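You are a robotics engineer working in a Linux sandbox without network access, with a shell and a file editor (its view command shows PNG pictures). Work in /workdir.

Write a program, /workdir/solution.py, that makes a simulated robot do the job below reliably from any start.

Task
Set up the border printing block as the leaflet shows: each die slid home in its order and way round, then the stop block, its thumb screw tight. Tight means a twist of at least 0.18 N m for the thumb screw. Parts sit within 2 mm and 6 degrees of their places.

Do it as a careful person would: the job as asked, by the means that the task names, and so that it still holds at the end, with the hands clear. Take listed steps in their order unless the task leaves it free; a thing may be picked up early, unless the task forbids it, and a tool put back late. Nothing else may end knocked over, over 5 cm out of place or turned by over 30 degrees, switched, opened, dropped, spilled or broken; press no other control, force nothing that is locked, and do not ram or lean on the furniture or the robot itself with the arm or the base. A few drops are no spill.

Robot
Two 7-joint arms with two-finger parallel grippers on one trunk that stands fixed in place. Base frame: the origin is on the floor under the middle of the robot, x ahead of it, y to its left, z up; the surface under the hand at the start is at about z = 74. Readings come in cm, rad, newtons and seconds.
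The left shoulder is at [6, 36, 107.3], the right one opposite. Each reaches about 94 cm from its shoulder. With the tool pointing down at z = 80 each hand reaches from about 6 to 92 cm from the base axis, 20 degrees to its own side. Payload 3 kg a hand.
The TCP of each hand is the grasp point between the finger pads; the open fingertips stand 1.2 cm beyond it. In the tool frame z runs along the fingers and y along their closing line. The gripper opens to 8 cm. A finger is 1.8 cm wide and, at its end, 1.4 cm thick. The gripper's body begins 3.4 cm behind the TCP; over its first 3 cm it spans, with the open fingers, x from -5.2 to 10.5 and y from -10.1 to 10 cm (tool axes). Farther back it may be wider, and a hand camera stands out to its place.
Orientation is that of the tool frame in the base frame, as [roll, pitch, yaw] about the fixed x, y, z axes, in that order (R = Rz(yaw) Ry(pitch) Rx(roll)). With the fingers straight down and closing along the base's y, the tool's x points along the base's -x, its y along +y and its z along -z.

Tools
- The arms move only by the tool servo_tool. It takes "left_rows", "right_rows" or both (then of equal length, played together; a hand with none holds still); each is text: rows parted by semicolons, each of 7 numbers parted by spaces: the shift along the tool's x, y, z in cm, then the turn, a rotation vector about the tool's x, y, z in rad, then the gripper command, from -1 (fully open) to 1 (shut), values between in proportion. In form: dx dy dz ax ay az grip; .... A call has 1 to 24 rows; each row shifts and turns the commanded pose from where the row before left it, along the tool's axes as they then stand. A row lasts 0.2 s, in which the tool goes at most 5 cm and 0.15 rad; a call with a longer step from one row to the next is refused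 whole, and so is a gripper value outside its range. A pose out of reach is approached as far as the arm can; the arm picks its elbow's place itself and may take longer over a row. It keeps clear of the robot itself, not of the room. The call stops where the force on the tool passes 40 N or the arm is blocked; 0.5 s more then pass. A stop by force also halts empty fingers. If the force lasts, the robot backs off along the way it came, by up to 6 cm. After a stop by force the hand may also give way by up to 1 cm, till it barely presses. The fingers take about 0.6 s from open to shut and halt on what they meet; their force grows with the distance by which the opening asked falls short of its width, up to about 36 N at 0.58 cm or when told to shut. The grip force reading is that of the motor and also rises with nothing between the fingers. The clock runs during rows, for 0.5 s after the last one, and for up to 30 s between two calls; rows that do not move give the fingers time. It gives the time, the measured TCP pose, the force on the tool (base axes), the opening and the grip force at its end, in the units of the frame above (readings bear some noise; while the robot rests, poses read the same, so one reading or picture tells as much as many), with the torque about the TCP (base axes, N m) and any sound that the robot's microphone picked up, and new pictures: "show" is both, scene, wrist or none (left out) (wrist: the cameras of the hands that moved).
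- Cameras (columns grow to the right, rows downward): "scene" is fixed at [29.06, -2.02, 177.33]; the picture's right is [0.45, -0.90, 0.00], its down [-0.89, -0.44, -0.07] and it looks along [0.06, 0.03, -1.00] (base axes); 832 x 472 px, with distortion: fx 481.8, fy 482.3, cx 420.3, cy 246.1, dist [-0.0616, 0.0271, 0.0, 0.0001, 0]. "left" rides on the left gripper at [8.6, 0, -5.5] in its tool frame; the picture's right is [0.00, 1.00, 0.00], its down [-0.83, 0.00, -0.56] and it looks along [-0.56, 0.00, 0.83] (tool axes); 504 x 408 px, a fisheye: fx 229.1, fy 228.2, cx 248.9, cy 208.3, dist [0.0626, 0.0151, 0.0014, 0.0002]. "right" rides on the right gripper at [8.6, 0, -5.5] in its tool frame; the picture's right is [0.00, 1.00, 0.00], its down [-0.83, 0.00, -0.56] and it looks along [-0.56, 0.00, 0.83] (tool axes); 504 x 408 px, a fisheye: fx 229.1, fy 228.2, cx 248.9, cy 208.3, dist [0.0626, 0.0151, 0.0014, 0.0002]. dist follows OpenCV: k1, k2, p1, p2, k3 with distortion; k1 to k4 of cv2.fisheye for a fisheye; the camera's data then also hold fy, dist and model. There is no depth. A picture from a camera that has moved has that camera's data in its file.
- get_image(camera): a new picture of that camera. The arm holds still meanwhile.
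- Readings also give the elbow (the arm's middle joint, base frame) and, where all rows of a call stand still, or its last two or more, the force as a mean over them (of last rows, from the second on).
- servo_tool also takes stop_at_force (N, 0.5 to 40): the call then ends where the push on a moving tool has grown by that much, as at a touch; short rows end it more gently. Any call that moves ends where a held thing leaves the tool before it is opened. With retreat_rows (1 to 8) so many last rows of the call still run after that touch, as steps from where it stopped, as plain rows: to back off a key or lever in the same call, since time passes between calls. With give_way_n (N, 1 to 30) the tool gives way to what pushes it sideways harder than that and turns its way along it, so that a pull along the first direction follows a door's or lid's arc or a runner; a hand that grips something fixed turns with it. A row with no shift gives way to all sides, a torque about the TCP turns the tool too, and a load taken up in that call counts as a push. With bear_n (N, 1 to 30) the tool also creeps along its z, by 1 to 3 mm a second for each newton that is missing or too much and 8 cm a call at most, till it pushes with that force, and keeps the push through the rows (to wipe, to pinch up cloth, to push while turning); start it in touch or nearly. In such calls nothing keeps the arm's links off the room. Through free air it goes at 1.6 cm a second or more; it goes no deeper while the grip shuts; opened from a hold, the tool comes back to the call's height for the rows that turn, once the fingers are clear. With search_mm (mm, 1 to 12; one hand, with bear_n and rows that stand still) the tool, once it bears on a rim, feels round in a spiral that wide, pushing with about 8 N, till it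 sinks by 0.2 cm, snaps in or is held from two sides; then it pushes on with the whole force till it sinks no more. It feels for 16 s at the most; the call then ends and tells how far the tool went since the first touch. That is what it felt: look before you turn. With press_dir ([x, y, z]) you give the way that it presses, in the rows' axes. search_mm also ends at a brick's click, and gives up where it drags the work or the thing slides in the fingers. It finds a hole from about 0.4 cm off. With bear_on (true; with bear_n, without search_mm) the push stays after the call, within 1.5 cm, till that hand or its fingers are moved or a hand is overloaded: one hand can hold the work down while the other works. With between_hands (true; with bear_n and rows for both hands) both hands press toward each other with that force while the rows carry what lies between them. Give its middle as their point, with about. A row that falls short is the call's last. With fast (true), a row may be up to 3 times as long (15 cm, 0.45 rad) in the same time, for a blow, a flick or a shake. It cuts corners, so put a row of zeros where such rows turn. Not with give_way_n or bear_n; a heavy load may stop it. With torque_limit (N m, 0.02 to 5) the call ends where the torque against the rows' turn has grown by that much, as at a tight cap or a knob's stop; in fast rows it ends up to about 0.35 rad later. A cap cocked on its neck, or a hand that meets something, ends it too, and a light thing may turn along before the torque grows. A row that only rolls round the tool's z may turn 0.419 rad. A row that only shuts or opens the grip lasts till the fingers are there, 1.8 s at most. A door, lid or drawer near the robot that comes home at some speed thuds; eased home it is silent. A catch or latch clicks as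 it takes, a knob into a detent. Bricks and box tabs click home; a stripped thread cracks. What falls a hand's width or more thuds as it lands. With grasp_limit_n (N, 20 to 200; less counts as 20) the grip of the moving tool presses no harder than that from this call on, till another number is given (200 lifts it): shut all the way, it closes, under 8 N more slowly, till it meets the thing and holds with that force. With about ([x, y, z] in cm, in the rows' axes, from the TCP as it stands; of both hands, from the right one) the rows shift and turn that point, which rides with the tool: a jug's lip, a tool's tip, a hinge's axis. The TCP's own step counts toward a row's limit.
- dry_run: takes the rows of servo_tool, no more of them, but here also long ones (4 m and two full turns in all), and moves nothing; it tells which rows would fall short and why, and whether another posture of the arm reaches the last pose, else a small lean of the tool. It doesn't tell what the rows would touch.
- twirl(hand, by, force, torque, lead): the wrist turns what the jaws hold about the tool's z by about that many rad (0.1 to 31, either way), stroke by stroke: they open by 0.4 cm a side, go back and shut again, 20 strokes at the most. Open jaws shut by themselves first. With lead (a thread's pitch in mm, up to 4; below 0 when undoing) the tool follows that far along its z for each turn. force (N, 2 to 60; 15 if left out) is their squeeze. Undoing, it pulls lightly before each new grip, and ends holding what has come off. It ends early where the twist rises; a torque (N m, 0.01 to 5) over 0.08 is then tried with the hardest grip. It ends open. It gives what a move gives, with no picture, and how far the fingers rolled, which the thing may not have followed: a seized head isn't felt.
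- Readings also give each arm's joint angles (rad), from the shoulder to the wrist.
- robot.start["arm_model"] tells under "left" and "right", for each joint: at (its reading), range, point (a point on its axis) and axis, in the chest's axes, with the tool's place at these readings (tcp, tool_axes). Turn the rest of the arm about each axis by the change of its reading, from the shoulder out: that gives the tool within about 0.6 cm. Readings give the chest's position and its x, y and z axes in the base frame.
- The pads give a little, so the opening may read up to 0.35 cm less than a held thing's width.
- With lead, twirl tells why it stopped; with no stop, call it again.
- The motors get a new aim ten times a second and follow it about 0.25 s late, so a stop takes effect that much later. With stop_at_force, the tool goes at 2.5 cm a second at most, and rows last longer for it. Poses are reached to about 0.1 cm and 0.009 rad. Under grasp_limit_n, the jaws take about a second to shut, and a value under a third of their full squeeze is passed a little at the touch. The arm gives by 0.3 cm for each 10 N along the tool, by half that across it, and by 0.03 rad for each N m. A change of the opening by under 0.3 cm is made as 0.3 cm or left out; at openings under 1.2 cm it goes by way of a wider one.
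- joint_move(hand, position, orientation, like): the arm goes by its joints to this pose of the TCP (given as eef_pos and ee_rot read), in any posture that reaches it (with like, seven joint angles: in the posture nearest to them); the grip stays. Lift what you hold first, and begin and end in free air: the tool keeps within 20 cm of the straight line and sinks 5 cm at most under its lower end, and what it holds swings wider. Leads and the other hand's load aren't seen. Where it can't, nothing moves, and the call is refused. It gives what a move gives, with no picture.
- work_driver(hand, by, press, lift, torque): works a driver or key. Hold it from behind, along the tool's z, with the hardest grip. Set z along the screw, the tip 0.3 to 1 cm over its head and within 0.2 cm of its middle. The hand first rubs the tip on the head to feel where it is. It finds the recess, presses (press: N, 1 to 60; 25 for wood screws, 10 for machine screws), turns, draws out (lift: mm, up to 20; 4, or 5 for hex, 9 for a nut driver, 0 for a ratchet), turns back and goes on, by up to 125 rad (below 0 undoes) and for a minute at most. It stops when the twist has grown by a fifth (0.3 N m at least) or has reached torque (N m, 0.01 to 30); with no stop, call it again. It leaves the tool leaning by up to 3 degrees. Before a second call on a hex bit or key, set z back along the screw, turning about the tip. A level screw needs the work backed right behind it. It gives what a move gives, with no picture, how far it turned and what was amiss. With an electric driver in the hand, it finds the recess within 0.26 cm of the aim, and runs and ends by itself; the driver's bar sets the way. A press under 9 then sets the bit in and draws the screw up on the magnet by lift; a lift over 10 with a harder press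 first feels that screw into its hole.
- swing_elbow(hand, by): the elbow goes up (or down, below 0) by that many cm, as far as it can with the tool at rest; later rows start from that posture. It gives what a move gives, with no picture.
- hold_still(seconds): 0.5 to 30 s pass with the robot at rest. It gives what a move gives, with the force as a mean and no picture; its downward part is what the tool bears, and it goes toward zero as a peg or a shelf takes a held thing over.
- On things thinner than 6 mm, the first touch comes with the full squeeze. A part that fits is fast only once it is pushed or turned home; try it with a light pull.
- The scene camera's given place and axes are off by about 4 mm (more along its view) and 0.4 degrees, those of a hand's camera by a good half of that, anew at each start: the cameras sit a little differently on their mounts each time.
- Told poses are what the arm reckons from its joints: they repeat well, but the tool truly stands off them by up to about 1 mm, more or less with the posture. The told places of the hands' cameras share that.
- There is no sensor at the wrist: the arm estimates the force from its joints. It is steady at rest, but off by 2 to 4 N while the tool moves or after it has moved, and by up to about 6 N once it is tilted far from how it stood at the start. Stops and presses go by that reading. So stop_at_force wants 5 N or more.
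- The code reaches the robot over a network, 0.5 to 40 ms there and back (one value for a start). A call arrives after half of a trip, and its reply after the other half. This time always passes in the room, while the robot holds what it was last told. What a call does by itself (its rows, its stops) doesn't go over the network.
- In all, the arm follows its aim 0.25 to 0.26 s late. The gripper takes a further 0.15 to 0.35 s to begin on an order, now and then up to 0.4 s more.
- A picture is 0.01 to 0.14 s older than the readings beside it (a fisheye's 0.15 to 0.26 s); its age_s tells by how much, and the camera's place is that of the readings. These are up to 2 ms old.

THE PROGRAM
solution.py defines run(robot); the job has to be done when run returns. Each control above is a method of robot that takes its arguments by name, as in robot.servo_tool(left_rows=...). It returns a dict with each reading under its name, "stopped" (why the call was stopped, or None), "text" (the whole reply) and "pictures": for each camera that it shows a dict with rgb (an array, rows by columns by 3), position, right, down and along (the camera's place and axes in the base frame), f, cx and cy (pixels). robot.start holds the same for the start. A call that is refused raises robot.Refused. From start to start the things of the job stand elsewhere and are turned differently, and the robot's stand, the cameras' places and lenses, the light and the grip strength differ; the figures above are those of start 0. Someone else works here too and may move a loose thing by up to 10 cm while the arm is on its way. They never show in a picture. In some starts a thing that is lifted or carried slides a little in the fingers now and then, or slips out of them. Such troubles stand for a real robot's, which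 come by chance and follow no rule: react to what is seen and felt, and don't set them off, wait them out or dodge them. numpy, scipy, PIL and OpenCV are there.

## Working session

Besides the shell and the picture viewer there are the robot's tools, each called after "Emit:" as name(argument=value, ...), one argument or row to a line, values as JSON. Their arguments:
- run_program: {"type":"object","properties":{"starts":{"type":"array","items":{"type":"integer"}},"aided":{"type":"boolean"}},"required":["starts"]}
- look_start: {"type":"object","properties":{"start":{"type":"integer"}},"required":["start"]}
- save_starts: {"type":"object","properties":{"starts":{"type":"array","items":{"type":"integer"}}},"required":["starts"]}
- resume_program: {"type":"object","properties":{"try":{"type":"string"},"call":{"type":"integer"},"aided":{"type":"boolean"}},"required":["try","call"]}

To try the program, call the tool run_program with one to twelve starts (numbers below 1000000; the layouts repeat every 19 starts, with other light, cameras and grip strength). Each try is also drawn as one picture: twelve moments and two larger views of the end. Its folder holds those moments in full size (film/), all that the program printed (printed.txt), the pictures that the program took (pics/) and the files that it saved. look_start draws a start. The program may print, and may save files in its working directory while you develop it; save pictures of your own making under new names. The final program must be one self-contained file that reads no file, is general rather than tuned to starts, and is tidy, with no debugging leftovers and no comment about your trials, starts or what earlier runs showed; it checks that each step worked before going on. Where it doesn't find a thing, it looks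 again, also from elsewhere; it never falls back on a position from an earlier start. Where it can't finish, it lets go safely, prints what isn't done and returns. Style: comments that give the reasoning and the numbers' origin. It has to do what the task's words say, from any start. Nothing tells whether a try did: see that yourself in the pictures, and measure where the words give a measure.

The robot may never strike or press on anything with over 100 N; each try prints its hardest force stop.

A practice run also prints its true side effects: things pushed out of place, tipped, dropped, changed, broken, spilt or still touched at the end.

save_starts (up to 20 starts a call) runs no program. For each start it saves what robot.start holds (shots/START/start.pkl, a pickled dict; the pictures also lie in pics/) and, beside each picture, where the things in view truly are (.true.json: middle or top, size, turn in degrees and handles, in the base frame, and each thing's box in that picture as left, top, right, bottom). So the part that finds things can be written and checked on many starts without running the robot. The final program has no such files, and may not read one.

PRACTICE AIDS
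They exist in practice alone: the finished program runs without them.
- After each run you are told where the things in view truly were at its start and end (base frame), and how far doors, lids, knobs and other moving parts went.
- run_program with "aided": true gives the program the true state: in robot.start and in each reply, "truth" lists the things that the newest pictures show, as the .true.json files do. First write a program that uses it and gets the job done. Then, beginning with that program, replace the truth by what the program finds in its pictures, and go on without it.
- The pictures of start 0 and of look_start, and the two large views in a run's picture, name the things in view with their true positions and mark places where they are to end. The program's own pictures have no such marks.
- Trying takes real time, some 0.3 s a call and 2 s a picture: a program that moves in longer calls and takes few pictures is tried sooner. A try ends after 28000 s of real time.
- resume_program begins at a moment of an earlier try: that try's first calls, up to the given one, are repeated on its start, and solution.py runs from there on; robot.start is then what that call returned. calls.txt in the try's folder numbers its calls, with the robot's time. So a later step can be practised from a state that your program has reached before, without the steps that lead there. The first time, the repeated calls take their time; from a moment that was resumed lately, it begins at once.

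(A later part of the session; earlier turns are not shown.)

```bash
cd /workdir; sed -n 1,420p dev/p4_job.py
```

```text
# --------------------------------------------------------------------------------------------------
# Keeping track of the things on the table
# --------------------------------------------------------------------------------------------------

PARTS = DIES + ["stop", "screw"]
STOP_PLACE = HOLE - STOP_HOLE       # its hole over the thread; it then just touches the lips
STOP_TOP = FLOOR + STOP_HEIGHT
SCREW_SEAT = STOP_TOP - NECK        # the screw's middle with its head on the stop block


class Bench(Workplace):
    """Finds the things on the table, and finds them again when they have moved."""

    def __init__(self, robot):
        super().__init__(robot)
        self.places = {}        # each part's place in the holder's frame, in the order of fitting
        self.searches = collections.Counter()

    def overview(self, nearer=0):
        """Both hands pass over the table side by side, above everything, and take eight pictures."""
        views = []
        for arm in self.arms if "leaflet" in self.things else ():       # at the start they are high up
            self.park(arm)
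        for x, y in ((58, 10), (58, -10), (38, -10), (38, 10)):
            goals = {arm: Pose((x - nearer, y + 20 * arm.side, HIGH_Z), DOWN) for arm in self.arms}
            self.play({arm: arm.through([goal], 4, ease=True) for arm, goal in goals.items()})
            views += [self.look(arm) for arm in self.arms]
        self.play({arm: arm.through([arm.park], 4, ease=True) for arm in self.arms})
        return views

    def surroundings(self, point=None, reach=14):
        """The area (x0, x1, y0, y1) around a point, or the whole mat. The table ends 5 cm before the mat."""
        rim = self.things["mat"](SHAPES["mat"].edge)
        corners = rim if point is None else np.array([point])
        (x0, y0, _), (x1, y1, _) = corners.min(0) - reach, corners.max(0) + reach
        x0 = max(x0, rim[:, 0].min() - 5)
        return x0, max(x1, x0 + reach), y0, y1

    def find_fixtures(self):
        """Finds the mat, the leaflet, the holder and the screw rest. Gives the pictures."""
        for nearer in (0, 6, -6):
            views = self.overview(nearer)
            self.things.clear()
            for arm in self.arms:
                arm.easy_joints = arm.joints
            for name, z, yaws, step in (("mat", MAT_Z, range(0, 180, 10), 3),
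                                        ("leaflet", TABLE_Z, range(-140, -35, 10), 2.5),
                                        ("holder", MAT_Z, range(0, 360, 15), 2),
                                        ("rest", MAT_Z, [0], 1.5)):
                area = (30, 80, -30, 30) if name == "mat" else self.surroundings(reach=24 * (name == "leaflet"))
                pose = find_upright(views, name, area, z, yaws, step)
                if pose is not None and colour_share(views, SHAPES[name], pose) > 0.15:
                    self.things[name] = pose
                if "mat" not in self.things:
                    break
                if name == "mat":
                    for view in views:
                        view.forget()
            if {"leaflet", "holder"} <= set(self.things):
                return views
        raise Mishap("the mat, the leaflet or the holder is not to be seen")

    def calibrate(self, arm):
        """Finds how the camera sits on the hand, from how the holder seems to shift as the hand turns."""
        for _ in range(3):
            self.mounts[arm.name] = np.zeros(6)
            views, seen = [], []
            for yaw in (-80, 0, 80):
                point = self.things["holder"].p
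                yaws = list(arm.easy_yaw(point) + yaw + np.array([0, 20, -20]))
                views.append(self.look_at(point + EZ * FLOOR, 10, yaws, [arm]))
                seen.append(self.track_holder(views[-1:], (1, 1, 0.5, 0.002, 0.002, 0.3)).p - EZ * MAT_Z)
            A = np.vstack([np.hstack([np.eye(3)[:, :2], -view.told.R]) for view in views])
            x = np.linalg.lstsq(A, np.concatenate(seen), rcond=0.05)[0]
            holder = Pose((*x[:2], MAT_Z), turn(EZ, heading(self.things["holder"].R[:, 0])))
            if np.abs(A @ x - np.concatenate(seen)).max() < 0.3:        # else it was moved meanwhile
                self.mounts[arm.name][:3] = x[2:]
                self.things["holder"] = fit_edges(views, SHAPES["holder"], holder, FLAT, calibrate=True)
                return
        raise Mishap(f"the {arm.name} camera's pictures do not agree")

    def read_order(self):
        """Gives the dies from the closed end on, each with whether the leaflet has it upside down."""
        for height, yaw in ((13, 0), (17, 20), (11, -20), (20, 0)):
            leaflet = self.things["leaflet"]
            view = self.look_at(leaflet(SHEET @ (9, 4.85, 0)), height, [heading(leaflet.R[:, 1]) + yaw])
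            order = read_leaflet(view, leaflet)
            if order:
                print("The leaflet shows:", ", ".join(n + " (upside down)" * flipped for n, flipped in order))
                return order
        raise Mishap("the leaflet cannot be read")

    def prepare(self):
        views = self.find_fixtures()
        for arm in self.arms:
            self.calibrate(arm)
        for slot, (name, flipped) in enumerate(self.read_order()):
            self.places[name] = Pose((END_WALL + (slot + 0.5) * DIE_LENGTH, 0, FLOOR), turn(EZ, 180 * flipped))
        self.places["stop"] = Pose((STOP_PLACE, 0, FLOOR + STOP_HEIGHT / 2))
        self.places["screw"] = Pose((HOLE, 0, SCREW_SEAT))
        for view in views:
            view.forget()
        self.survey(views)

    def in_holder(self, name):
        return self.things["holder"].inv() @ self.things[name]

    def held(self, name):
        return name in [arm.holds for arm in self.arms]

    def seated(self, name):
        """Whether a part stands on the holder's floor in line with the channel; the screw: in its hole."""
        if name not in self.things or self.held(name):
            return False
        pose = self.in_holder(name)
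        x, y, z = pose(SHAPES[name].low * EZ)
        if name == "screw":
            return np.hypot(x - HOLE, y) < 0.6 and 0.3 < z < STOP_TOP - 0.5 and pose.R[2, 2] > 0.95
        return abs(x) < 11 and abs(y) < 0.3 and abs(z - FLOOR) < 0.3 and min(abs(pose.R[0, 0]), pose.R[2, 2]) > 0.99

    def misfit(self, name):
        """How far a part is from its place: the shift in the holder's axes (cm) and the turn (degrees)."""
        pose, place = self.in_holder(name), self.places[name]
        turned = angle(pose.R[:, 2], EZ)
        if name != "screw":
            along = angle(pose.R[:, 0], place.R[:, 0])
            turned = max(turned, min(along, 180 - along) if name == "sun" else along)
        return pose.p - place.p, turned

    def track_holder(self, views, sigmas=FLAT, pushed=0):
        """Updates the holder's pose. pushed: how far it may have been shoved toward its closed end."""
        shape, old = SHAPES["holder"], self.things["holder"]
        last = Pose((*old.p[:2], MAT_Z), turn(EZ, heading(old.R[:, 0])))
        riders = {name: self.in_holder(name) for name in PARTS if self.seated(name)}

        def carry(holder):      # what is in it goes along
            self.things.update({name: holder @ pose for name, pose in riders.items()}, holder=holder)

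        def rated(start, bonus=0):
            carry(start)
            fit = fit_edges(views, shape, start, sigmas)
            carry(fit)
            return merit(views, "holder", fit) + bonus, fit

        starts = [last @ Pose(-x * EX) for x in np.arange(0.4, pushed + 0.5, 0.4)]
        heights = (0, -0.3, 0.3, -0.6, 0.6) if sigmas[2] > 0.1 else (0,)       # as an unknown camera sees it
        starts += [align(views, shape, last.moved(z * EZ), (0.5, 0.5, 0, 0, 0, 0.03)) for z in heights]
        score, pose = best_of([rated(last, 0.02)] + [rated(start) for start in starts])
        if score < 0.5:
            for name in riders:
                del self.things[name]
            yaws = heading(last.R[:, 0]) + np.arange(-45, 50, 10)
            moved = find_upright(views, "holder", self.surroundings(last.p), MAT_Z, yaws, 1.5)
            if moved is not None:
                score, pose = best_of([(score, pose), rated(moved, -0.05)])
        carry(pose if score > 0.22 else old)        # in the hand's shade a right fit scores down to 0.3
        if score <= 0.22:
            raise Mishap("the holder is not where it was")
        return pose

    def with_seated(self, name, views, fits):
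        """Picks the best of a part's fits. Where it could be seated in the holder, it most likely is."""
        score, pose = best_of(fits)
        # A right fit scores about 0.8, and 1.1 for a die that shows its motif.
        if score > 0.2 and (score < 0.85 or pose.R[2, 2] < 0.7 if name in DIES else score < 0.7):
            score, pose = best_of([(score, pose), overturn(views, name, pose, self.things)])
        x, y, _ = self.things["holder"].inv()(pose(SHAPES[name].middle))
        if name == "screw":
            likely = np.hypot(x - HOLE, y) < 1.5
            starts = [Pose((HOLE, 0, SCREW_SEAT + z)) for z in np.arange(0, 1.3, 0.2)]
        else:
            likely = abs(x) < 12 and abs(y) < 2
            starts = [standing(SHAPES[name], np.array([x + dx, 0, FLOOR]), turn(EZ, yaw))
                      for dx in np.arange(-1.6, 1.7, 0.4) for yaw in (0, 180)]
        if likely:
            seated_score, seated = fit_seated(views, name, [self.things["holder"] @ start for start in starts])
            if seated_score + 0.12 > score:
                return seated
        return pose

    def spot(self, name, views, area, passes=(False, True)):
        """Searches pictures for a part, first as it usually lies, and notes it if it is there."""
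        self.things.pop(name, None)
        for any_posture in passes:
            fits = find_part(views, name, area, self.things, any_posture)
            pose = self.with_seated(name, views, fits) if fits else None
            if fits and believable(views, name, pose) and (any_posture or name not in DIES or pose.R[2, 2] > 0.7):
                self.things[name] = pose
                return True
        return False

    def survey(self, views=None):
        """Finds all the loose parts anew. A fallen die may hide its motif, so the upright ones come first."""
        if views is None:
            views = self.overview()
            self.track_holder(views)
        loose = [name for name in PARTS if not self.seated(name) and not self.held(name)]
        for name in loose:
            self.things.pop(name, None)
        for any_posture, name in itertools.product((False, True), loose):
            if name not in self.things:
                self.spot(name, views, self.surroundings(reach=10), [any_posture])

    def search(self, name):
        """Looks for a lost part over the whole table from above, and then patch by patch from close by.

        What it sees from afar may be a look-alike, so every second time the patches are gone through anyway.
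        """
        self.survey()
        self.searches[name] += 1
        if self.searches[name] % 2 == 0:
            self.things.pop(name, None)
        for y, x in itertools.product((-10, 10), (-28, -9, 9, 28)):
            if name in self.things:
                return
            point = self.things["mat"]((x * np.sign(y), y, 0))
            views = [self.look_at(point, height, yaws) for height, yaws in ((14, None), (12, [90, -90, 0]))]
            self.spot(name, views, self.surroundings(point, 20))
        if name not in self.things:
            raise Mishap(f"the {name} is not to be found")

    def track(self, name, views, pushed=0):
        """Updates a part's pose. False if it is no longer about where it was."""
        last = self.things[name]
        if SHAPES["holder"].distance(self.in_holder(name).p) < 5:
            self.track_holder(views[-1:], pushed=pushed)
        if not pushed:      # else it was the part that pushed, so it has not ridden along with the holder
            last = self.things[name]
        fits = [(-1, last)] if self.seated(name) else [refine(views, name, last, self.things)]
        pose = self.with_seated(name, views, fits)
        if name == "screw":     # its roll doesn't show, and keeping it keeps the choice of grasp steady
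            pose = Pose(pose.p, toward(last.R[:, 2], pose.R[:, 2]) @ last.R)
        if believable(views[-1:], name, pose):
            self.things[name] = pose
            return True
        self.spot(name, views[-1:], self.surroundings(last.p))
        return False


# --------------------------------------------------------------------------------------------------
# Taking and putting down loose parts
# --------------------------------------------------------------------------------------------------

HOVER = 4.5     # cm behind a grasp: the fingertips clear the part, and the camera has it close

# tool: the tool's pose in the part's frame. direct: the part can go on into the holder in this grasp.
Grasp = collections.namedtuple("Grasp", "tool width cost direct")
# part: the part's pose. later: the tool's poses after the grasp, or None if the part is to be put down.
Plan = collections.namedtuple("Plan", "cost arm part grasp later opening", defaults=[None])


def grasps(name, pose):
    """The ways to take a part that lies in this pose, upright or leaning about the closing line."""
    down = -pose.R[2]
    rolling = name == "screw" and abs(down[2]) < 0.7
    if rolling:     # across the shank, 0.6 cm clear of the head; or else across the head, or from end to end
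        across = unit(np.cross(down, EZ))
        seats = [(turn(EZ, roll) @ across, -0.9 * EZ, 0.25 + abs(roll) / 30, SHANK, abs(roll) / 15)
                 for roll in (0, 10, -10)]
        seats += [(across, SHAPES[name].middle, 0.45, 2 * HEAD_RADIUS, 0.5), (EZ, 0 * EZ, 0.45, HEAD_TOP - TIP, 1)]
    elif name == "screw":       # standing on its head: by the shank; on its tip: by the head's rim
        seat = (-1.2 * EZ, 0, SHANK) if down[2] > 0 else (NECK * EZ, 1.35, 2 * HEAD_RADIUS)
        seats = [(turn(EZ, yaw) @ EY, *seat, 0) for yaw in range(0, 180, 45)]
    elif name == "stop":        # the fingertips end 0.55 cm over its underside, and so over the bay's walls
        seats = [(EY, 0 * EZ, 1.0, STOP_WIDTH, 0), (EX, 0 * EZ, 1.0, STOP_LENGTH, 0.5),
                 (EZ, 0 * EZ, 0, STOP_HEIGHT, 0.5)]
    else:                       # the fingertips end 1.35 cm over its foot, and so 0.45 cm over the lips
        seats = [(EY, 1.85 * EZ, 0.7, DIE_WIDTH, 0), (EX, 1.6 * EZ, 0.7, DIE_LENGTH, 0.2),
                 (EZ, 1.4 * EZ, 0.4, DIE_HEIGHT + 0.09, 1)]
        if down[2] > 0.7:       # upside down, its foot stands out over the long sides
            seats = [(EY, 0.3 * EZ, 0, FOOT_WIDTH, 0.2), (EX, 1.3 * EZ, 0.7, DIE_LENGTH, 0)]
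    # Beside an obstacle the fingers may only find room off the middle of the faces.
    asides = (0,) if name == "screw" else (0, 1.1, -1.1)
    for (axis, point, back, width, cost), sign in itertools.product(seats, (1, -1)):
        if abs(axis @ down) > 0.7:
            continue
        faces = [a for a in (*np.eye(3), *-np.eye(3)) if abs(a @ axis) < 0.1]
        if rolling:
            faces = [unit(down * (1, 1, 0))] if axis is EZ else [np.cross(EZ, axis), np.cross(axis, EZ)]
        square = max(faces, key=lambda a: a @ down)
        for lean, aside in itertools.product((0, 15, -15, 30, -30, 45, -45), asides):
            R = tool_axes(sign * axis, turn(axis, lean) @ square)
            if name == "screw":     # the other hand needs the head free, and no camera beside it
                direct = lean == 0 and width == SHANK and R[2, 0] < 0.5
            else:
                from_above = square[2] < -0.5 or name == "stop" and square[2] > 0.5
                direct = abs(lean) <= 15 and not aside and axis is EY and from_above
            tool = Pose(point, R) @ Pose((aside, 0, -back - abs(lean) / 150))
            yield Grasp(tool, width, cost + abs(lean) / 12 + 4 * abs(aside), direct)


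def ways_down(name, grasp, worst):
    """Directions in a held part that may point up when it is put down, the best first.

    Rank 0 is upright, or leaning so little that it falls upright (a die tips at 50 degrees). Rank 1 is
    on a side, which is the way from upside down to upright. Rank 2 is however it hangs in the fingers.
    """
    back, closing = -grasp.R[2], grasp.R[1]
    if name == "screw":
        upright, sides = [unit(back * (1, 1, 0)) if abs(back[2]) < 0.8 else EZ * np.sign(back[2])], []
    else:
        top = EZ * np.sign(back[2]) if name == "stop" else EZ
        upright = [turn(closing, lean) @ top for lean in (0, 15, -15, 30, -30)]
        sides = [turn(closing, lean) @ way[2] for lean in (0, 15, -15) for way in postures(name)[1:5]]
    return sum((upright, sides, [back])[:worst + 1], [])


class Handler(Bench):
    """Takes loose parts in a grasp that suits the next step, and moves them where none does."""

    def helper(self):
        """The arm on the side of the holder's closed end. It fetches the screw and then holds the holder."""
        return max(self.arms, key=lambda arm: -arm.side * self.things["holder"].R[1, 0])

    def ready(self, name):
        """Whether a part stands in the holder the right way round, so that it only has to be slid."""
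        return name != "screw" and self.seated(name) and self.misfit(name)[1] < 10

    def in_bay(self, name):
        """Where a part is set down: a die 1.2 cm short of the lips, the stop block 3.5 mm short of its place."""
        place = self.places[name]
        return place.moved(0.35 * EX) if name == "stop" else Pose((LIP_END + 1.2 + DIE_LENGTH / 2, 0, FLOOR), place.R)

    def onward(self, name, arm, tool):
        """The poses that the tool has to reach at the holder in a direct grasp; None if not this arm."""
        if name == "screw":
            return [] if arm is self.helper() else None
        stops = [self.places[name]] if self.ready(name) else [self.in_bay(name), self.places[name]]
        return [self.things["holder"] @ stop @ tool for stop in stops]

    def options(self, name, lying, change=0.4):
        """Plans for a part that lies so, the easiest first. change: the cost of bringing in a parked arm."""
        plans = []
        for pose in [lying] + [lying @ Pose(R=turn(EZ, 180))] * (name == "sun"):
            for arm, grasp in itertools.product(self.arms, grasps(name, pose)):
                cost = arm.strain(pose @ grasp.tool) + grasp.cost + change * arm.parked()
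                later = self.onward(name, arm, grasp.tool) if grasp.direct else None
                if later is not None:
                    plans.append(Plan(cost + max(map(arm.strain, later), default=0), arm, pose, grasp, later))
                plans.append(Plan(cost + 6, arm, pose, grasp, None))
        return sorted((plan for plan in plans if plan.cost < np.inf), key=lambda plan: plan.cost)

    def free_places(self, arm, name, grasp, worst=2):
        """Tool poses that put a part down on the mat, in the clear and easy to take again; the best first."""
        others = [(SHAPES[n], pose.inv()) for n, pose in self.things.items() if n not in (name, "mat")]
        places = self.things["mat"](grid(-26, 27, -11.5, 12, 2.3, 0).reshape(-1, 3))
        room = np.min([shape.distance(back(places + EZ)) for shape, back in others], 0).clip(None, 8)
        away = np.linalg.norm(places[:, :2] - (50, 10 * arm.side), axis=1)      # where the arm leans most freely
        places = places[np.argsort(away - 4 * room)][:12]
        for up, place in itertools.product(ways_down(name, grasp, worst), places):
            up, found = grasp.R @ up, []
            for yaw in range(-135, 136, 45) if angle(up, -EZ) < 62 else ():
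                R = facing(arm.easy_yaw(place) + yaw) @ toward(up, -EZ)
                lying = standing(SHAPES[name], place + 0.05 * EZ, R @ grasp.R)
                tool = lying @ grasp.inv()
                lacking = np.clip(-self.clearance(arm, tool, 7, [name, "hand"]), 0, None)
                if arm.strain(tool) < 1.5 and lacking < (0.05, 0.4, 1)[worst]:      # it may drop by that much
                    then = self.options(name, levelled(name, lying, self.things["mat"]))
                    cost = arm.strain(tool) + 5 * lacking + abs(yaw) / 900 + (then[0].cost if then else 20)
                    found.append((-cost, tool.moved(EZ * lacking)))
            if found:
                yield best_of(found)[1]

    def plan(self, name, change=0.4):
        """The first of the options for which there is room and which the arm says it reaches, or None.

        A part that no grasp can stand upright is turned part of the way, or at least moved into the open.
        """
        for worst, plan in itertools.product(range(3), self.options(name, self.things[name], change)):
            arm, tool = plan.arm, plan.part @ plan.grasp.tool
            hover = tool @ Pose(-HOVER * EZ)
            if angle(tool.R[:, 2], -EZ) > 58:
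                continue
            openings = [min(plan.grasp.width + spare, 8) for spare in (2.4, 1.2, 0.7)[:2 + (worst > 0)]]
            opening = next((w for w in openings
                            if all(self.clearance(arm, p, w, [name, "hand"]) > 0 for p in (tool, hover))), None)
            if opening is None:
                continue
            later = plan.later
            if later is None:
                later = list(itertools.islice(self.free_places(arm, name, plan.grasp.tool.inv(), worst), 1))
                if not later:
                    continue
            self.park(self.other(arm))
            if self.reaches(arm, hover, tool, hover, *later):
                return plan._replace(opening=opening)
        return None

    def shove(self, name):
        """Pushes a part that no grasp gets at by 6 cm with the shut fingers, toward room and the mat's middle."""
        pose, found = self.things[name], []
        points, middle = pose(SHAPES[name].edge), pose(SHAPES[name].middle)
        for way in range(0, 360, 15):
            d = turn(EZ, way) @ EX
            rooms = [gaps(name, pose.moved(d * s), self.things)[1] for s in (0, 1, 2, 4, 6)]
            gain = min(rooms[-1], 5) - np.linalg.norm(middle + 6 * d - self.things["mat"].p) / 8
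            if min(rooms) < min(rooms[0], 0) - 0.1:
                continue
            behind = middle - d * (((middle - points) @ d).max() + 1.9)      # the shut fingers are 2.8 cm thick
            for arm, yaw, up in itertools.product(self.arms, range(0, 360, 90), (0.3, 0.9)):
                start = Pose((*behind[:2], points[:, 2].min() + up + 1.27), facing(way + yaw))
                if arm.strain(start) < 2:
                    found.append((arm.strain(start) + up - gain, arm, start, start.moved(d * 6.7)))
        for _, arm, start, end in sorted(found, key=lambda f: f[0]):
            hover = start.moved(EZ * HOVER)
            if all(self.clearance(arm, p, 0, [name, "hand"]) > 0 for p in [hover] + arm.line(start, end, 1)):
                self.park(self.other(arm))
                if self.reaches(arm, hover, start, end):
                    arm.opening = 0
                    self.travel(arm, hover)
                    if not self.creep(arm, start):
                        self.creep(arm, end, 0.3)
                        self.things[name] = pose.moved((end.p - start.p) * 0.9)
                    self.rise(arm)
                    self.fingers(arm, 6)
                    return

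    def approach(self, name):
```

```bash
cd /workdir; sed -n 420,830p dev/p4_job.py
```

```text
    def approach(self, name):
        """Measures a part from two sides and ends with a hand right over it. Gives the plan."""
        for count in range(5):
            if name not in self.things:
                self.search(name)
            plan, yaws = self.plan(name), list(np.arange(0, 360, 60) + 100 * count)
            if plan:
                tool = plan.part @ plan.grasp.tool
                yaw = plan.arm.split(tool)[1]
                roomy = 1 if plan.arm.easy_yaw(tool.p) > yaw else -1
                yaws = list(yaw + roomy * np.array([50, 90, 20, -50, 140]))
            views = [self.look_at(self.things[name](SHAPES[name].middle), 11, yaws, plan and [plan.arm])]
            while self.track(name, views) and len(views) < 4:
                if name == "screw" and self.seated(name):       # it may have taken the thread: it stays
                    return None
                plan = self.plan(name, 1.5 * len(views))        # so that the arms don't keep taking turns
                if plan is None:
                    if count:       # only after a second look has shown the same
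                        self.shove(name)
                    break
                hover = plan.part @ plan.grasp.tool @ Pose(-HOVER * EZ)
                off = plan.arm.tool.inv() @ hover
                plan.arm.opening = plan.opening
                if len(views) > 1 and np.linalg.norm(off.p) < 1.5 and np.linalg.norm(rotvec(off.R)) < 0.3:
                    self.move(plan.arm, hover, step=1)
                    return plan
                self.visit(plan.arm, hover)
                views.append(self.look(plan.arm))
        raise Mishap(f"no hand gets at the {name}")

    def grip(self, arm, name, grasp):
        """Shuts the fingers. The pads give, so the opening reads up to 0.35 cm under the part's width."""
        self.fingers(arm, 0)
        if not -0.4 < arm.width - grasp.width < 0.07:
            self.fingers(arm, max(arm.width, grasp.width) + 1.2)
            raise Mishap(f"the fingers did not close on the {name}")
        arm.holds, arm.grasp, arm.grip_width = name, grasp.tool.inv(), arm.width
        self.things[name] = arm.tool @ arm.grasp

    def take(self, name, plan):
        tool = plan.part @ plan.grasp.tool
        if self.creep(plan.arm, tool) and np.linalg.norm(plan.arm.tool.p - tool.p) > 0.25:
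            raise Mishap(f"the hand met something on its way down to the {name}")
        self.grip(plan.arm, name, plan.grasp)

    def lift(self, name, plan):
        """Lifts the gripped part. True if it can go on; if not, it is put down for a better grasp."""
        self.rise(plan.arm)
        if plan.grasp.width != SHANK:       # a screw held by its shank is hidden behind the fingers
            self.check_grasp(plan.arm)
        if plan.later is None:
            self.put_down(plan.arm)
        return plan.later is not None

    def check_grasp(self, arm, views=None):
        """Measures how the part sits in the fingers, as it may have slid. Gives the pictures."""
        views = views or [self.look(arm)]
        score, pose = fit_held(views, arm.holds, self.things[arm.holds], arm.tool)
        if score < (0.2 if arm.holds == "stop" else 0.35):      # in the hand's shade light wood reads dark
            raise Mishap(f"the {arm.holds} sits badly in the fingers")
        self.things[arm.holds], arm.grasp = pose, arm.tool.inv() @ pose
        return views

    def let_go(self, arm):
        arm.holds = None
        self.fingers(arm, arm.width + 1.4)
        self.rise(arm)

    def put_down(self, arm):
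        """Sets what the hand holds on a free part of the mat."""
        name = arm.holds
        self.park(self.other(arm))
        places = (tool for worst in range(3) for tool in itertools.islice(self.free_places(arm, name, arm.grasp, worst), 6))
        tool = next((tool for tool in places if self.reaches(arm, tool.moved(EZ * 6), tool)), None)
        if tool is None:
            raise Mishap(f"there is no place to put the {name} down")
        self.travel(arm, tool.moved(EZ * 6))
        self.move(arm, tool.moved(EZ * 1.5), step=1.5)
        self.creep(arm, tool, 0.2, 7)
        self.let_go(arm)


# --------------------------------------------------------------------------------------------------
# The job
# --------------------------------------------------------------------------------------------------

# The fingertips end 0.2 cm short of the head's underside, so that they never meet the stop block.
BY_HEAD = Grasp(Pose((NECK + 1.4) * EZ, DOWN), 2 * HEAD_RADIUS, 0, True)


class Job(Handler):
    def __init__(self, robot):
        super().__init__(robot)
        self.tight = False
        self.goes = collections.Counter()

    def is_home(self, name):
        """The task allows 2 mm and 6 degrees. A picture tells the screw's height to 2 mm at best."""
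        if not self.seated(name):
            return False
        shift, turned = self.misfit(name)
        if name == "screw":
            return self.tight and np.abs(shift[:2]).max() < 0.2 and shift[2] < 0.3 and turned < 6
        return np.abs(shift).max() < 0.2 and turned < 6

    def sight(self, arm, pushed=0):
        """Measures the held part and the holder in one picture, so that the camera's errors cancel."""
        views = self.check_grasp(arm)
        self.track_holder(views, pushed=pushed)
        return views

    def inspect(self, name, pushed=0):
        """Looks at the holder from above and measures a part in it."""
        point = (self.things[name].p + self.things["holder"].p) / 2
        arm = min(self.arms, key=Arm.parked)
        views = [self.look_at(point, 10, [arm.split(arm.tool)[1], arm.easy_yaw(point)], [arm])]
        self.track(name, views, pushed)

    def lower(self, arm, place, grasp):
        """Brings the held part over a place in the bay, sets it down there and grips it anew."""
        def aligned(height):
            return (self.things["holder"] @ place @ arm.grasp.inv()).moved(EZ * height)

        name = arm.holds
        for height, go in ((4.3, self.visit), (1.5, self.move)):        # over the dies; then over the lips
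            for _ in range(3):
                go(arm, aligned(height))
                self.sight(arm)
                if np.linalg.norm(aligned(height).p - arm.tool.p) < 0.6:
                    break
        if self.clearance(arm, aligned(0.2), arm.width + 0.8, [name]) < -0.1:
            raise Mishap(f"the {name} has slid too far in the fingers")
        # The bay's walls, 3 mm high, leave 1.3 mm a side. If the part lands on one, it is tried beside that.
        for aside in (0, 0.12, -0.12, 0.24, -0.24):
            self.settle(arm, aligned(0.7).moved(self.things["holder"].R[:, 1] * aside))
            self.creep(arm, arm.tool.moved(EZ * -0.6), 0.15, 7)      # it drops the last millimetre
            if arm.tool.p[2] - aligned(0).p[2] < 0.25:
                break
            self.move(arm, arm.tool.moved(0.4 * EZ), step=0.4)
        else:
            raise Mishap(f"the {name} does not go down into the bay")
        # Let go and gripped anew, the part stands flat on the floor however it hung in the fingers.
        arm.holds = None
        self.fingers(arm, grasp.width + 0.7)
        self.creep(arm, self.things["holder"] @ place @ grasp.tool, 0.3)
        self.grip(arm, name, grasp)

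    def slide(self, arm, place):
        """Slides the held part along the channel and 2 mm beyond its place. Gives the last stretch.

        The holder is loose and gives way to 1 N, so neither the end nor a jam can be felt. The 2 mm
        shove it along, which makes sure of the end, and pictures on the way show a jam. A die's foot
        has 1 mm under the lips, and lifted by that it would carry the holder off, so it is kept down.
        """
        height = arm.tool.p[2] - MAT_Z - 0.03
        self.sight(arm)
        for _ in range(8):
            holder, part = self.things["holder"], self.in_holder(arm.holds)
            now = holder.inv() @ arm.tool
            askew = (heading(part.R[:, 0]) + 90) % 180 - 90
            self.settle(arm, holder @ Pose((now.p[0], now.p[1] - part.p[1], height), turn(EZ, -askew) @ now.R))
            left = part.p[0] - place.p[0] + 0.2
            stretch = left if left < 4.6 else 3.4 if part.p[0] > LIP_END else 4
            if self.creep(arm, arm.tool.moved(-holder.R[:, 0] * stretch), 0.45, 16):
                raise Mishap(f"the {arm.holds} sticks in the channel")
            if stretch == left:
                return stretch
            self.sight(arm, pushed=stretch)
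            if (holder.inv() @ self.things["holder"]).p[0] < -0.8:
                break
        raise Mishap(f"the {arm.holds} drags the holder along")

    def fit_block(self, name):
        """One go at a die or the stop block: into the bay, and from there along the channel."""
        plan = self.approach(name)
        arm, place, ready = plan.arm, self.places[name], self.ready(name) and plan.later is not None
        if name in DIES and self.seated(name) and not ready and self.in_holder(name).p[0] < LIP_END + DIE_LENGTH / 2:
            raise Mishap(f"no hand can slide the {name} on")
        # For sliding it is held 2.5 mm higher than for carrying, so that no fingertip catches on the holder.
        sliding = plan.grasp._replace(tool=plan.grasp.tool @ Pose(-0.25 * EZ))
        self.take(name, plan._replace(grasp=sliding) if ready else plan)
        if not ready:
            if not self.lift(name, plan):
                return
            self.lower(arm, self.in_bay(name), sliding)
        pushed = self.slide(arm, place)
        self.let_go(arm)
        self.inspect(name, pushed)

    def hand_over(self, giver, taker):
        """The giver, holding the shank, offers the head; the taker grips it along its fingers."""
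        lean = 90 - angle(giver.grasp.R[:, 2], EZ) / 2      # both lean alike, cameras down and outward
        R = turn(EX, -giver.side * lean) @ facing(-90 * giver.side)

        def meeting(screw, back=0):
            axis, level = screw.R[:, 2], facing(-90 * taker.side)[:, 1]
            return Pose(screw(BY_HEAD.tool.p + back * EZ), tool_axes(unit(level - axis * (level @ axis)), -axis))

        def viewing(screw):
            """Two places for the taker's camera, 7 cm apart so that they tell the distance."""
            return meeting(screw, 6.5).moved(-6 * EX), meeting(screw, 3)

        # Between the robot and the holder, and as low as there is room, in case the screw drops.
        x, y, _ = self.things["holder"].p
        places = ((10, np.clip(y, -4, 4)), (10, 0), (4, 0), (16, 0), (4, 6), (4, -6))
        self.park(taker)
        for (nearer, aside), z in itertools.product(places, np.arange(MAT_Z + 7, MAT_Z + 22, 1.5)):
            offer = Pose((x - nearer, aside, z) - R @ giver.grasp.p, R)
            poses = *viewing(offer @ giver.grasp), meeting(offer @ giver.grasp)
            if (self.clearance(giver, offer, 1) > 0.8 and self.reaches(giver, offer)
                    and all(self.clearance(taker, pose, 5, ["hand", "screw"]) > 0.8 for pose in poses)):
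                self.travel(giver, offer)
                if self.reaches(taker, *poses):
                    break
        else:
            raise Mishap("the hands find no place to meet")
        # The giver's camera sees the screw from behind and in shade; the taker's has the head full face.
        taker.opening = 5
        for _ in range(3):
            expected, views = self.things["screw"], []
            for pose in viewing(expected):
                self.travel(taker, pose)
                views.append(self.look(taker))
            self.check_grasp(giver, views)
            if np.linalg.norm(meeting(self.things["screw"]).p - meeting(expected).p) < 0.5:
                break
        self.move(taker, meeting(self.things["screw"], 2), step=1)
        self.creep(taker, meeting(self.things["screw"]), 0.3)
        self.grip(taker, "screw", BY_HEAD)
        giver.holds = None
        self.fingers(giver, 2.5)
        self.move(giver, giver.tool @ Pose(-2.5 * EZ), (giver.tool @ Pose(-8 * EZ)).moved(EY * 4 * giver.side), step=2)
        self.park(giver)

    def over_thread(self):
        """The driving hand's orientation: upright, the camera outside the open end, clear of the helper."""
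        return facing(heading(-self.things["holder"].R[:, 0]))

    def insert_screw(self, arm):
        """Lowers the screw through the stop block until its tip stands in the mouth of the thread."""
        def aligned(depth):
            """The tool's pose that has the screw upright, its tip this deep in the stop block's hole."""
            axis = self.over_thread() @ arm.grasp.R[:, 2]
            R = toward(axis, EZ) @ self.over_thread()
            return Pose(self.things["stop"]((STOP_HOLE, 0, STOP_HEIGHT / 2 - depth)) - R @ arm.grasp(TIP * EZ), R)

        def depth():
            return aligned(0).p[2] - arm.tool.p[2]

        self.check_grasp(arm)
        for height, go in ((3, self.visit), (0.8, self.move)):
            for _ in range(3):
                go(arm, aligned(-height))
                self.things["stop"] = fit_seated(self.sight(arm), "stop", [self.things["stop"]])[1]
                if np.linalg.norm(aligned(-height).p - arm.tool.p) < 0.4:
                    break
        # The hole leaves the shank 0.7 mm a side. The picture is about that good across the line of sight,
        # and worse along it, so the tip dabs at points 1 mm apart, the likeliest first, until it goes in.
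        dabs = [np.array([x + y % 2 / 2, y * 0.87, 0]) / 10 for x in range(-4, 4) for y in (0, 1, -1)]
        for dab in sorted(dabs, key=lambda dab: np.linalg.norm(dab * (1, 1.5, 0))):
            self.settle(arm, aligned(-0.35).moved(self.over_thread() @ dab))
            self.creep(arm, arm.tool.moved(-1.2 * EZ), 0.15, 7)
            if depth() > 0.5:
                break
            self.move(arm, arm.tool.moved(0.4 * EZ), step=0.4)
        # The stop block is loose, so the shank can draw its hole over the thread.
        offset = self.things["holder"](HOLE * EX) - self.things["stop"](STOP_HOLE * EX)
        if depth() > 0.5:
            self.creep(arm, arm.tool.moved(offset * (1, 1, 0) - EZ * (STOP_HEIGHT + 0.3 - depth())), 0.15, 7)
        if depth() < STOP_HEIGHT - 0.4:
            raise Mishap("the screw does not go through the stop block")
        arm.holds = None
        self.fingers(arm, 2 * HEAD_RADIUS + 1.4)
        self.move(arm, arm.tool.moved(2 * EZ), step=1)

    def hold_holder(self, arm):
        """Grips the holder at its closed end, the camera outward, so that it cannot turn with the screw."""
        def seat(height):
            return (self.things["holder"] @ Pose((-10, 0, 1.75), DOWN)).moved(EZ * height)

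        arm.opening = 8
        self.travel(arm, seat(6.5))
        self.track_holder([self.look(arm)])
        self.move(arm, seat(4), step=1.5)
        self.creep(arm, seat(0))
        self.fingers(arm, 0)
        if abs(arm.width - 5.6) > 0.4:
            raise Mishap("the fingers did not close on the holder")

    def tighten(self, driver, helper):
        """Turns the screw down with the tool's axis on the screw's, while the other hand holds the holder."""
        def on_head(height):
            """The grasp of the screw that is this far above its seat."""
            return Pose(self.things["holder"](self.places["screw"](BY_HEAD.tool.p + height * EZ)), self.over_thread())

        def grip_at(height):
            driver.opening = 2 * HEAD_RADIUS + 1.4
            self.move(driver, on_head(height))
            self.settle(driver, on_head(height))

        driver.opening = 2 * HEAD_RADIUS + 1.4
        self.visit(driver, on_head(2.8))
        self.hold_holder(helper)
        self.move(driver, on_head(2.8), step=1)
        if not self.track("screw", [self.look(driver)]) or not self.seated("screw"):
            raise Mishap("the screw is not in its hole")
        self.move(driver, on_head(2.1), step=1)
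        self.creep(driver, on_head(0.3), 0.3)
        # It has 6 turns of 1 mm to go, and each call makes 2. The twist is felt to about 0.1 N m, so 0.3 is
        # asked for the task's 0.18, and one more call follows in case it was felt too early.
        felt = 0
        for _ in range(7):
            grip_at(0.2)
            stopped = self.note(self.robot.twirl(hand=driver.name, by=12.5, force=15, torque=0.3, lead=1.0))
            if stopped and "twist" not in stopped and "too hard" not in stopped:
                raise Mishap(f"the screw can't be turned: {stopped}")
            felt += bool(stopped or felt)
            if felt == 2:
                break
        if felt:
            # A last nip in the full grip, which slips at about 0.4 N m (over 30 N of friction at 1.3 cm).
            grip_at(0.05)
            self.fingers(driver, 0)
            self.tight = abs(driver.width - 2 * HEAD_RADIUS) < 0.3
            self.play({driver: driver.through([driver.tool.nudged(0.25 * np.eye(6)[5])], 1, 2)})
        self.let_go(driver)
        self.let_go(helper)
        self.park(helper)

    def fit_screw(self, name):
        helper = self.helper()
        driver = self.other(helper)
        plan = None if self.seated(name) else self.approach(name)
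        if plan:
            self.take(name, plan)
            if not self.lift(name, plan):
                return
            self.hand_over(helper, driver)
            self.insert_screw(driver)
        self.tighten(driver, helper)
        self.inspect(name)

    def recover(self):
        """After a mishap: draws the empty hands back, and puts down a part that is held in the air."""
        for arm in sorted(self.arms, key=lambda arm: bool(arm.holds)):
            if arm.holds and self.things[arm.holds].p[2] > MAT_Z + FLOOR + 1:
                self.rise(arm)
                self.put_down(arm)
            elif not arm.parked():
                self.let_go(arm)

    def persist(self, step, done, goes):
        """Repeats a step until it has worked. A refused call or a fit that breaks down is a mishap too."""
        trouble = None
        for _ in range(goes):
            try:
                if trouble:
                    self.recover()
                trouble = None
                step()
                if done():
                    return True
            except Exception as mishap:
                trouble = repr(mishap)
                print("Trouble:", mishap)
        return False

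    def fit(self, name):
        """One go at a part. Other things may have been moved too, so every third go starts from a survey."""
        self.goes[name] += 1
        if self.goes[name] % 3 == 0:
            self.survey()
        if name == "screw":
            self.fit_screw(name)
        else:
            self.fit_block(name)

    def withdraw(self):
        """Parks the arms. What could not be put away is lowered until it touches, and let go there."""
        for arm in sorted(self.arms, key=lambda arm: not arm.holds):
            if arm.holds:
                self.creep(arm, arm.tool.moved(EZ * (TABLE_Z + 1.3 - arm.tool.p[2])), force=7)
                self.let_go(arm)
            if "leaflet" in self.things:
                self.park(arm)

    def check_all(self):
        """A last look at the whole block, from both sides."""
        point, along = self.things["holder"].p, heading(self.things["holder"].R[:, 0])
        views = [self.look_at(point, 11, list(along + yaw + np.array([0, 30, -30, 60, -60]))) for yaw in (90, -90)]
        self.track_holder(views)
        for name in filter(self.seated, self.places):
            score, self.things[name] = fit_seated(views, name, [self.things[name]])
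            if score < 0.4:
                del self.things[name]

    def run(self):
        if self.persist(self.prepare, lambda: True, 3):
            if all(self.persist(lambda: self.fit(name), lambda: self.is_home(name), 15) for name in self.places):
                self.persist(self.check_all, lambda: all(map(self.is_home, self.places)), 2)
            else:
                self.persist(self.recover, lambda: True, 1)
        self.persist(self.withdraw, lambda: True, 2)
        undone = [name for name in PARTS if name not in self.places or not self.is_home(name)]
        print("Not in place or not tight: " + ", ".join(undone) if undone else "The block is set up.")


def run(robot):
    Job(robot).run()
```

```bash
cd /workdir; sed -n 141,151p runs/027_start76/dev.txt | cut -c1-400; ls runs/027_start76; sed -n 286,312p runs/027_start76/calls.txt | cut -c1-300; cat dev/tail.py
```

```text
[284 527] check_grasp v64 [0.01, 0.01, 0.91] [0.4, 15.3, -179.9] m 0.64 e 0.38 stop ERR [0.04, 0.05, 0.01] yaw -118.0 tilt 11 (0.7s)
[287 531] check_grasp v65 [-0.03, 0.03, 0.87] [0.1, 16.1, 180.0] m 0.78 e 0.30 stop ERR [0.02, 0.01, 0.04] yaw -90.0 tilt 1 (0.6s)
[287 531] track_holder v65 holder [49.72, 1.97, 74.8] [-90.9, 0.0, 0.0] ERR [0.12, -0.0, -0.01] yaw -91.0 tilt 0 c 0.85 e 0.30 (0.2s)
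[289 534] check_grasp v66 [0.02, 0.01, 0.86] [0.1, 15.8, -180.0] m 0.74 e 0.33 stop ERR [0.02, -0.05, 0.07] yaw -90.0 tilt 0 (0.7s)
[289 534] track_holder v66 holder [49.79, 2.19, 74.8] [-91.2, -0.0, -0.0] ERR [0.19, 0.21, -0.01] yaw -91.0 tilt 0 c 0.54 e 0.30 (0.3s)
[296 549] STOPPED servo_tool stopped in row 6 (right hand): the force on the tool changed by as much as was asked; the  [[0.7, 1.7, 0.2], 4.11, [1.0, -0.4, 0.8], 3.7]
[300 558] STOPPED servo_tool stopped in row 9 (right hand): the force on the tool changed by as much as was asked; the  [[0.8, 1.3, 0.3], 4.11, [1.0, -0.2, 0.8], 3.7]
[304 566] STOPPED servo_tool stopped in row 8 (right hand): the force on the tool changed by as much as was asked; the  [[1.0, 1.6, 0.4], 4.11, [0.8, -0.8, 0.3], 3.7]
[308 574] STOPPED servo_tool stopped in row 8 (right hand): the force on the tool changed by as much as was asked; the  [[1.0, 1.6, 0.4], 4.11, [1.0, 0.0, -0.6], 3.7]
[309 577] PRINT Trouble: the stop does not go down into the bay
[315 588] STOPPED servo_tool stopped in row 14 (right hand): the force on the tool changed by as much as was asked; the [[0.9, 1.9, -0.3], 4.11, [0.6, -0.3, 0.3], 3.7]
calls.txt
dev.txt
film
film.png
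pics
printed.txt
solution.py
views.pkl
286 530.9 s servo_tool
287 530.9 s get_image
288 533.6 s servo_tool
289 533.6 s get_image
290 537.1 s servo_tool
291 539.0 s servo_tool
292 541.5 s servo_tool
293 543.7 s servo_tool
294 545.6 s servo_tool
295 547.5 s servo_tool
296 549.3 s servo_tool
297 551.4 s servo_tool
298 553.4 s servo_tool
299 555.3 s servo_tool
300 557.7 s servo_tool
301 559.9 s servo_tool
302 562.0 s servo_tool
303 564.0 s servo_tool
304 566.1 s servo_tool
305 568.3 s servo_tool
306 570.4 s servo_tool
307 572.4 s servo_tool
308 574.5 s servo_tool
309 576.7 s servo_tool
310 580.0 s servo_tool
311 580.3 s dry_run
312 580.3 s dry_run


# ---- development hooks ----
import pickle, sys, traceback, time
_lastq = {}; _LOG = []; _T = {}; _clock = [0]; _out = open('dev.txt', 'w'); _ncall = [0]
_NM = {'stop block':'stop','thumb screw':'screw','die holder':'holder','screw rest':'rest','grey project board':'mat','printing block leaflet':'leaflet'}
def dbg(*a):
    print('[%d %.0f]' % (_ncall[0], _clock[0]), *a, file=_out, flush=True)
def _f(v, n=2): return np.round(v, n).tolist()
def _ps(p): return '%s %s' % (_f(p.p), _f(Rotation.from_matrix(p.R).as_euler('ZYX', degrees=True), 1))
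class _R:
    def __init__(s, r): s.r = r; s.start = r.start; s.Refused = r.Refused
    def __getattr__(s, n):
        f = getattr(s.r, n)
        def g(**k):
            o = f(**k); _ncall[0] += 1
            if o.get('clock') is not None: _clock[0] = o['clock']
            for h in ('left', 'right'):
                q = o.get(h + '_joint angles')
                if q and (max(abs(q[0]), abs(q[2])) > 1.7 or n == 'joint_move' and k['hand'] == h) and n != 'get_image' and _ncall[0] - _lastq.get(h, -99) > 8: dbg('JOINTS', n, h, q); _lastq[h] = _ncall[0]
            if n == 'joint_move': dbg('joint_move', k['hand'], _f(k['like']))
            for t in o.get('truth', []) or []: _T[_NM.get(t['name'], t['name'].split()[0])] = t
            if o.get('stopped'): dbg('STOPPED', n, o['stopped'][:90], [v for k, v in o.items() if 'ft_force' in k or 'width' in k])
            if 'sound' in o.get('text', '') or 'heard' in o.get('text', ''): dbg('SOUND', [l for l in o['text'].split('\n') if 'sound' in l or 'heard' in l])
            if n == 'dry_run' and 'fall short' in str([k for k, v in o.items() if v]): dbg('dry', o['text'][:160])
            if n == 'twirl': dbg(n, o.get('fingers rolled'), o[k['hand'] + '_eef_pos'])
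            return o
        return g
def _wrap(cls, name, after=None):
    f = getattr(cls, name)
    def g(self, *a, **k):
        t = time.process_time(); r = f(self, *a, **k)
        dbg(name, after(self, r, *a, **k) if after else '', '(%.1fs)' % (time.process_time() - t))
        return r
    setattr(cls, name, g)
def _err(s, n):
    if n not in s.things: return n + ' unknown'
    p = s.things[n]; o = '%s %s' % (n, _ps(p))
    if n in _T:
        c = p(SHAPES[n].middle * (n != 'screw')); o += ' ERR %s yaw %s tilt %s' % (_f(c - _T[n]['centre']), _T[n]['yaw'], _T[n]['tilt'])
    return o
_look = Workplace.look
def look(self, arm):
    v = _look(self, arm)
    _LOG.append(dict(call=_ncall[0], hand=arm.name, rgb=cv2.imencode('.png', np.uint8(v.rgb), [16, 1])[1], told=(v.told.p, v.told.R), focal=v.focal, centre=v.centre, lens=v.lens,
                     tools=[(a.tool.p, a.tool.R, a.width) for a in self.arms], mounts={k: m.copy() for k, m in self.mounts.items()},
                     things={n: (p.p, p.R) for n, p in self.things.items()}, truth=dict(_T), holds=arm.holds, by=sys._getframe(1).f_code.co_name + '<' + sys._getframe(2).f_code.co_name))
    v.index = len(_LOG) - 1
    return v
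Workplace.look = look
_wrap(Bench, 'calibrate', lambda s, r, arm: _f(s.mounts[arm.name], 3))
_wrap(Bench, 'track_holder', lambda s, r, views, *a, **k: 'v%d ' % views[0].index + _err(s, 'holder') + ' c %.2f e %.2f' % (colour_share(views, SHAPES['holder'], r), edge_match(views, SHAPES['holder'], r)))
_wrap(Bench, 'spot', lambda s, r, n, views, *a: 'v%d ' % views[0].index + _err(s, n) + (' %.2f' % merit(views, n, s.things[n]) if r else ''))
_wrap(Bench, 'track', lambda s, r, n, views, *a: 'v%d %s ' % (views[-1].index, r) + _err(s, n) + (' %.2f' % merit(views[-1:], n, s.things[n]) if n in s.things else ''))
_wrap(Handler, 'plan', lambda s, r, n, *a: r and '%s %s direct %s cost %.1f open %.1f tool %s' % (n, r.arm.name, r.later is not None, r.cost, r.opening, _ps(r.part @ r.grasp.tool)))
_wrap(Handler, 'grip', lambda s, r, arm, n, g: '%s %.2f at %s' % (n, arm.width, _f(arm.tool.p)))
_wrap(Handler, 'check_grasp', lambda s, r, arm, *a: 'v%d %s m %.2f e %.2f ' % (r[-1].index, _ps(arm.grasp), merit(r, arm.holds, s.things[arm.holds]), edge_match(r, SHAPES[arm.holds], s.things[arm.holds])) + arm.holds + ' ERR' + _err(s, arm.holds).partition('ERR')[2])
_wrap(Job, 'check_all', lambda s, r: ' '.join('%s %s %.1f' % (n, _f(s.misfit(n)[0]), s.misfit(n)[1]) for n in s.places if n in s.things))
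_wrap(Handler, 'put_down'); _wrap(Handler, 'shove', lambda s, r, n: _err(s, n)); _wrap(Bench, 'search'); _wrap(Job, 'recover'); _wrap(Job, 'hand_over'); _wrap(Job, 'hold_holder'); _wrap(Job, 'insert_screw', lambda s, r, a: _err(s, 'screw'))
_wrap(Job, 'inspect', lambda s, r, n, *a: n in s.things and '%s %s %.1f' % (n, _f(s.misfit(n)[0]), s.misfit(n)[1]))
_print = print
def print(*a, **k):
    if 'file' not in k:
        dbg('PRINT', *a)
        if sys.exc_info()[0] not in (None, Mishap): dbg('BUG', traceback.format_exc()[-900:])
    _print(*a, **k)
_run = run
def run(robot):
    try:
        _run(_R(robot))
    except Exception:
        print(traceback.format_exc()[-900:])
    finally:
        pickle.dump(_LOG, open('views.pkl', 'wb')); print('clock', _clock[0], 'calls', _ncall[0], 'views', len(_LOG))
```

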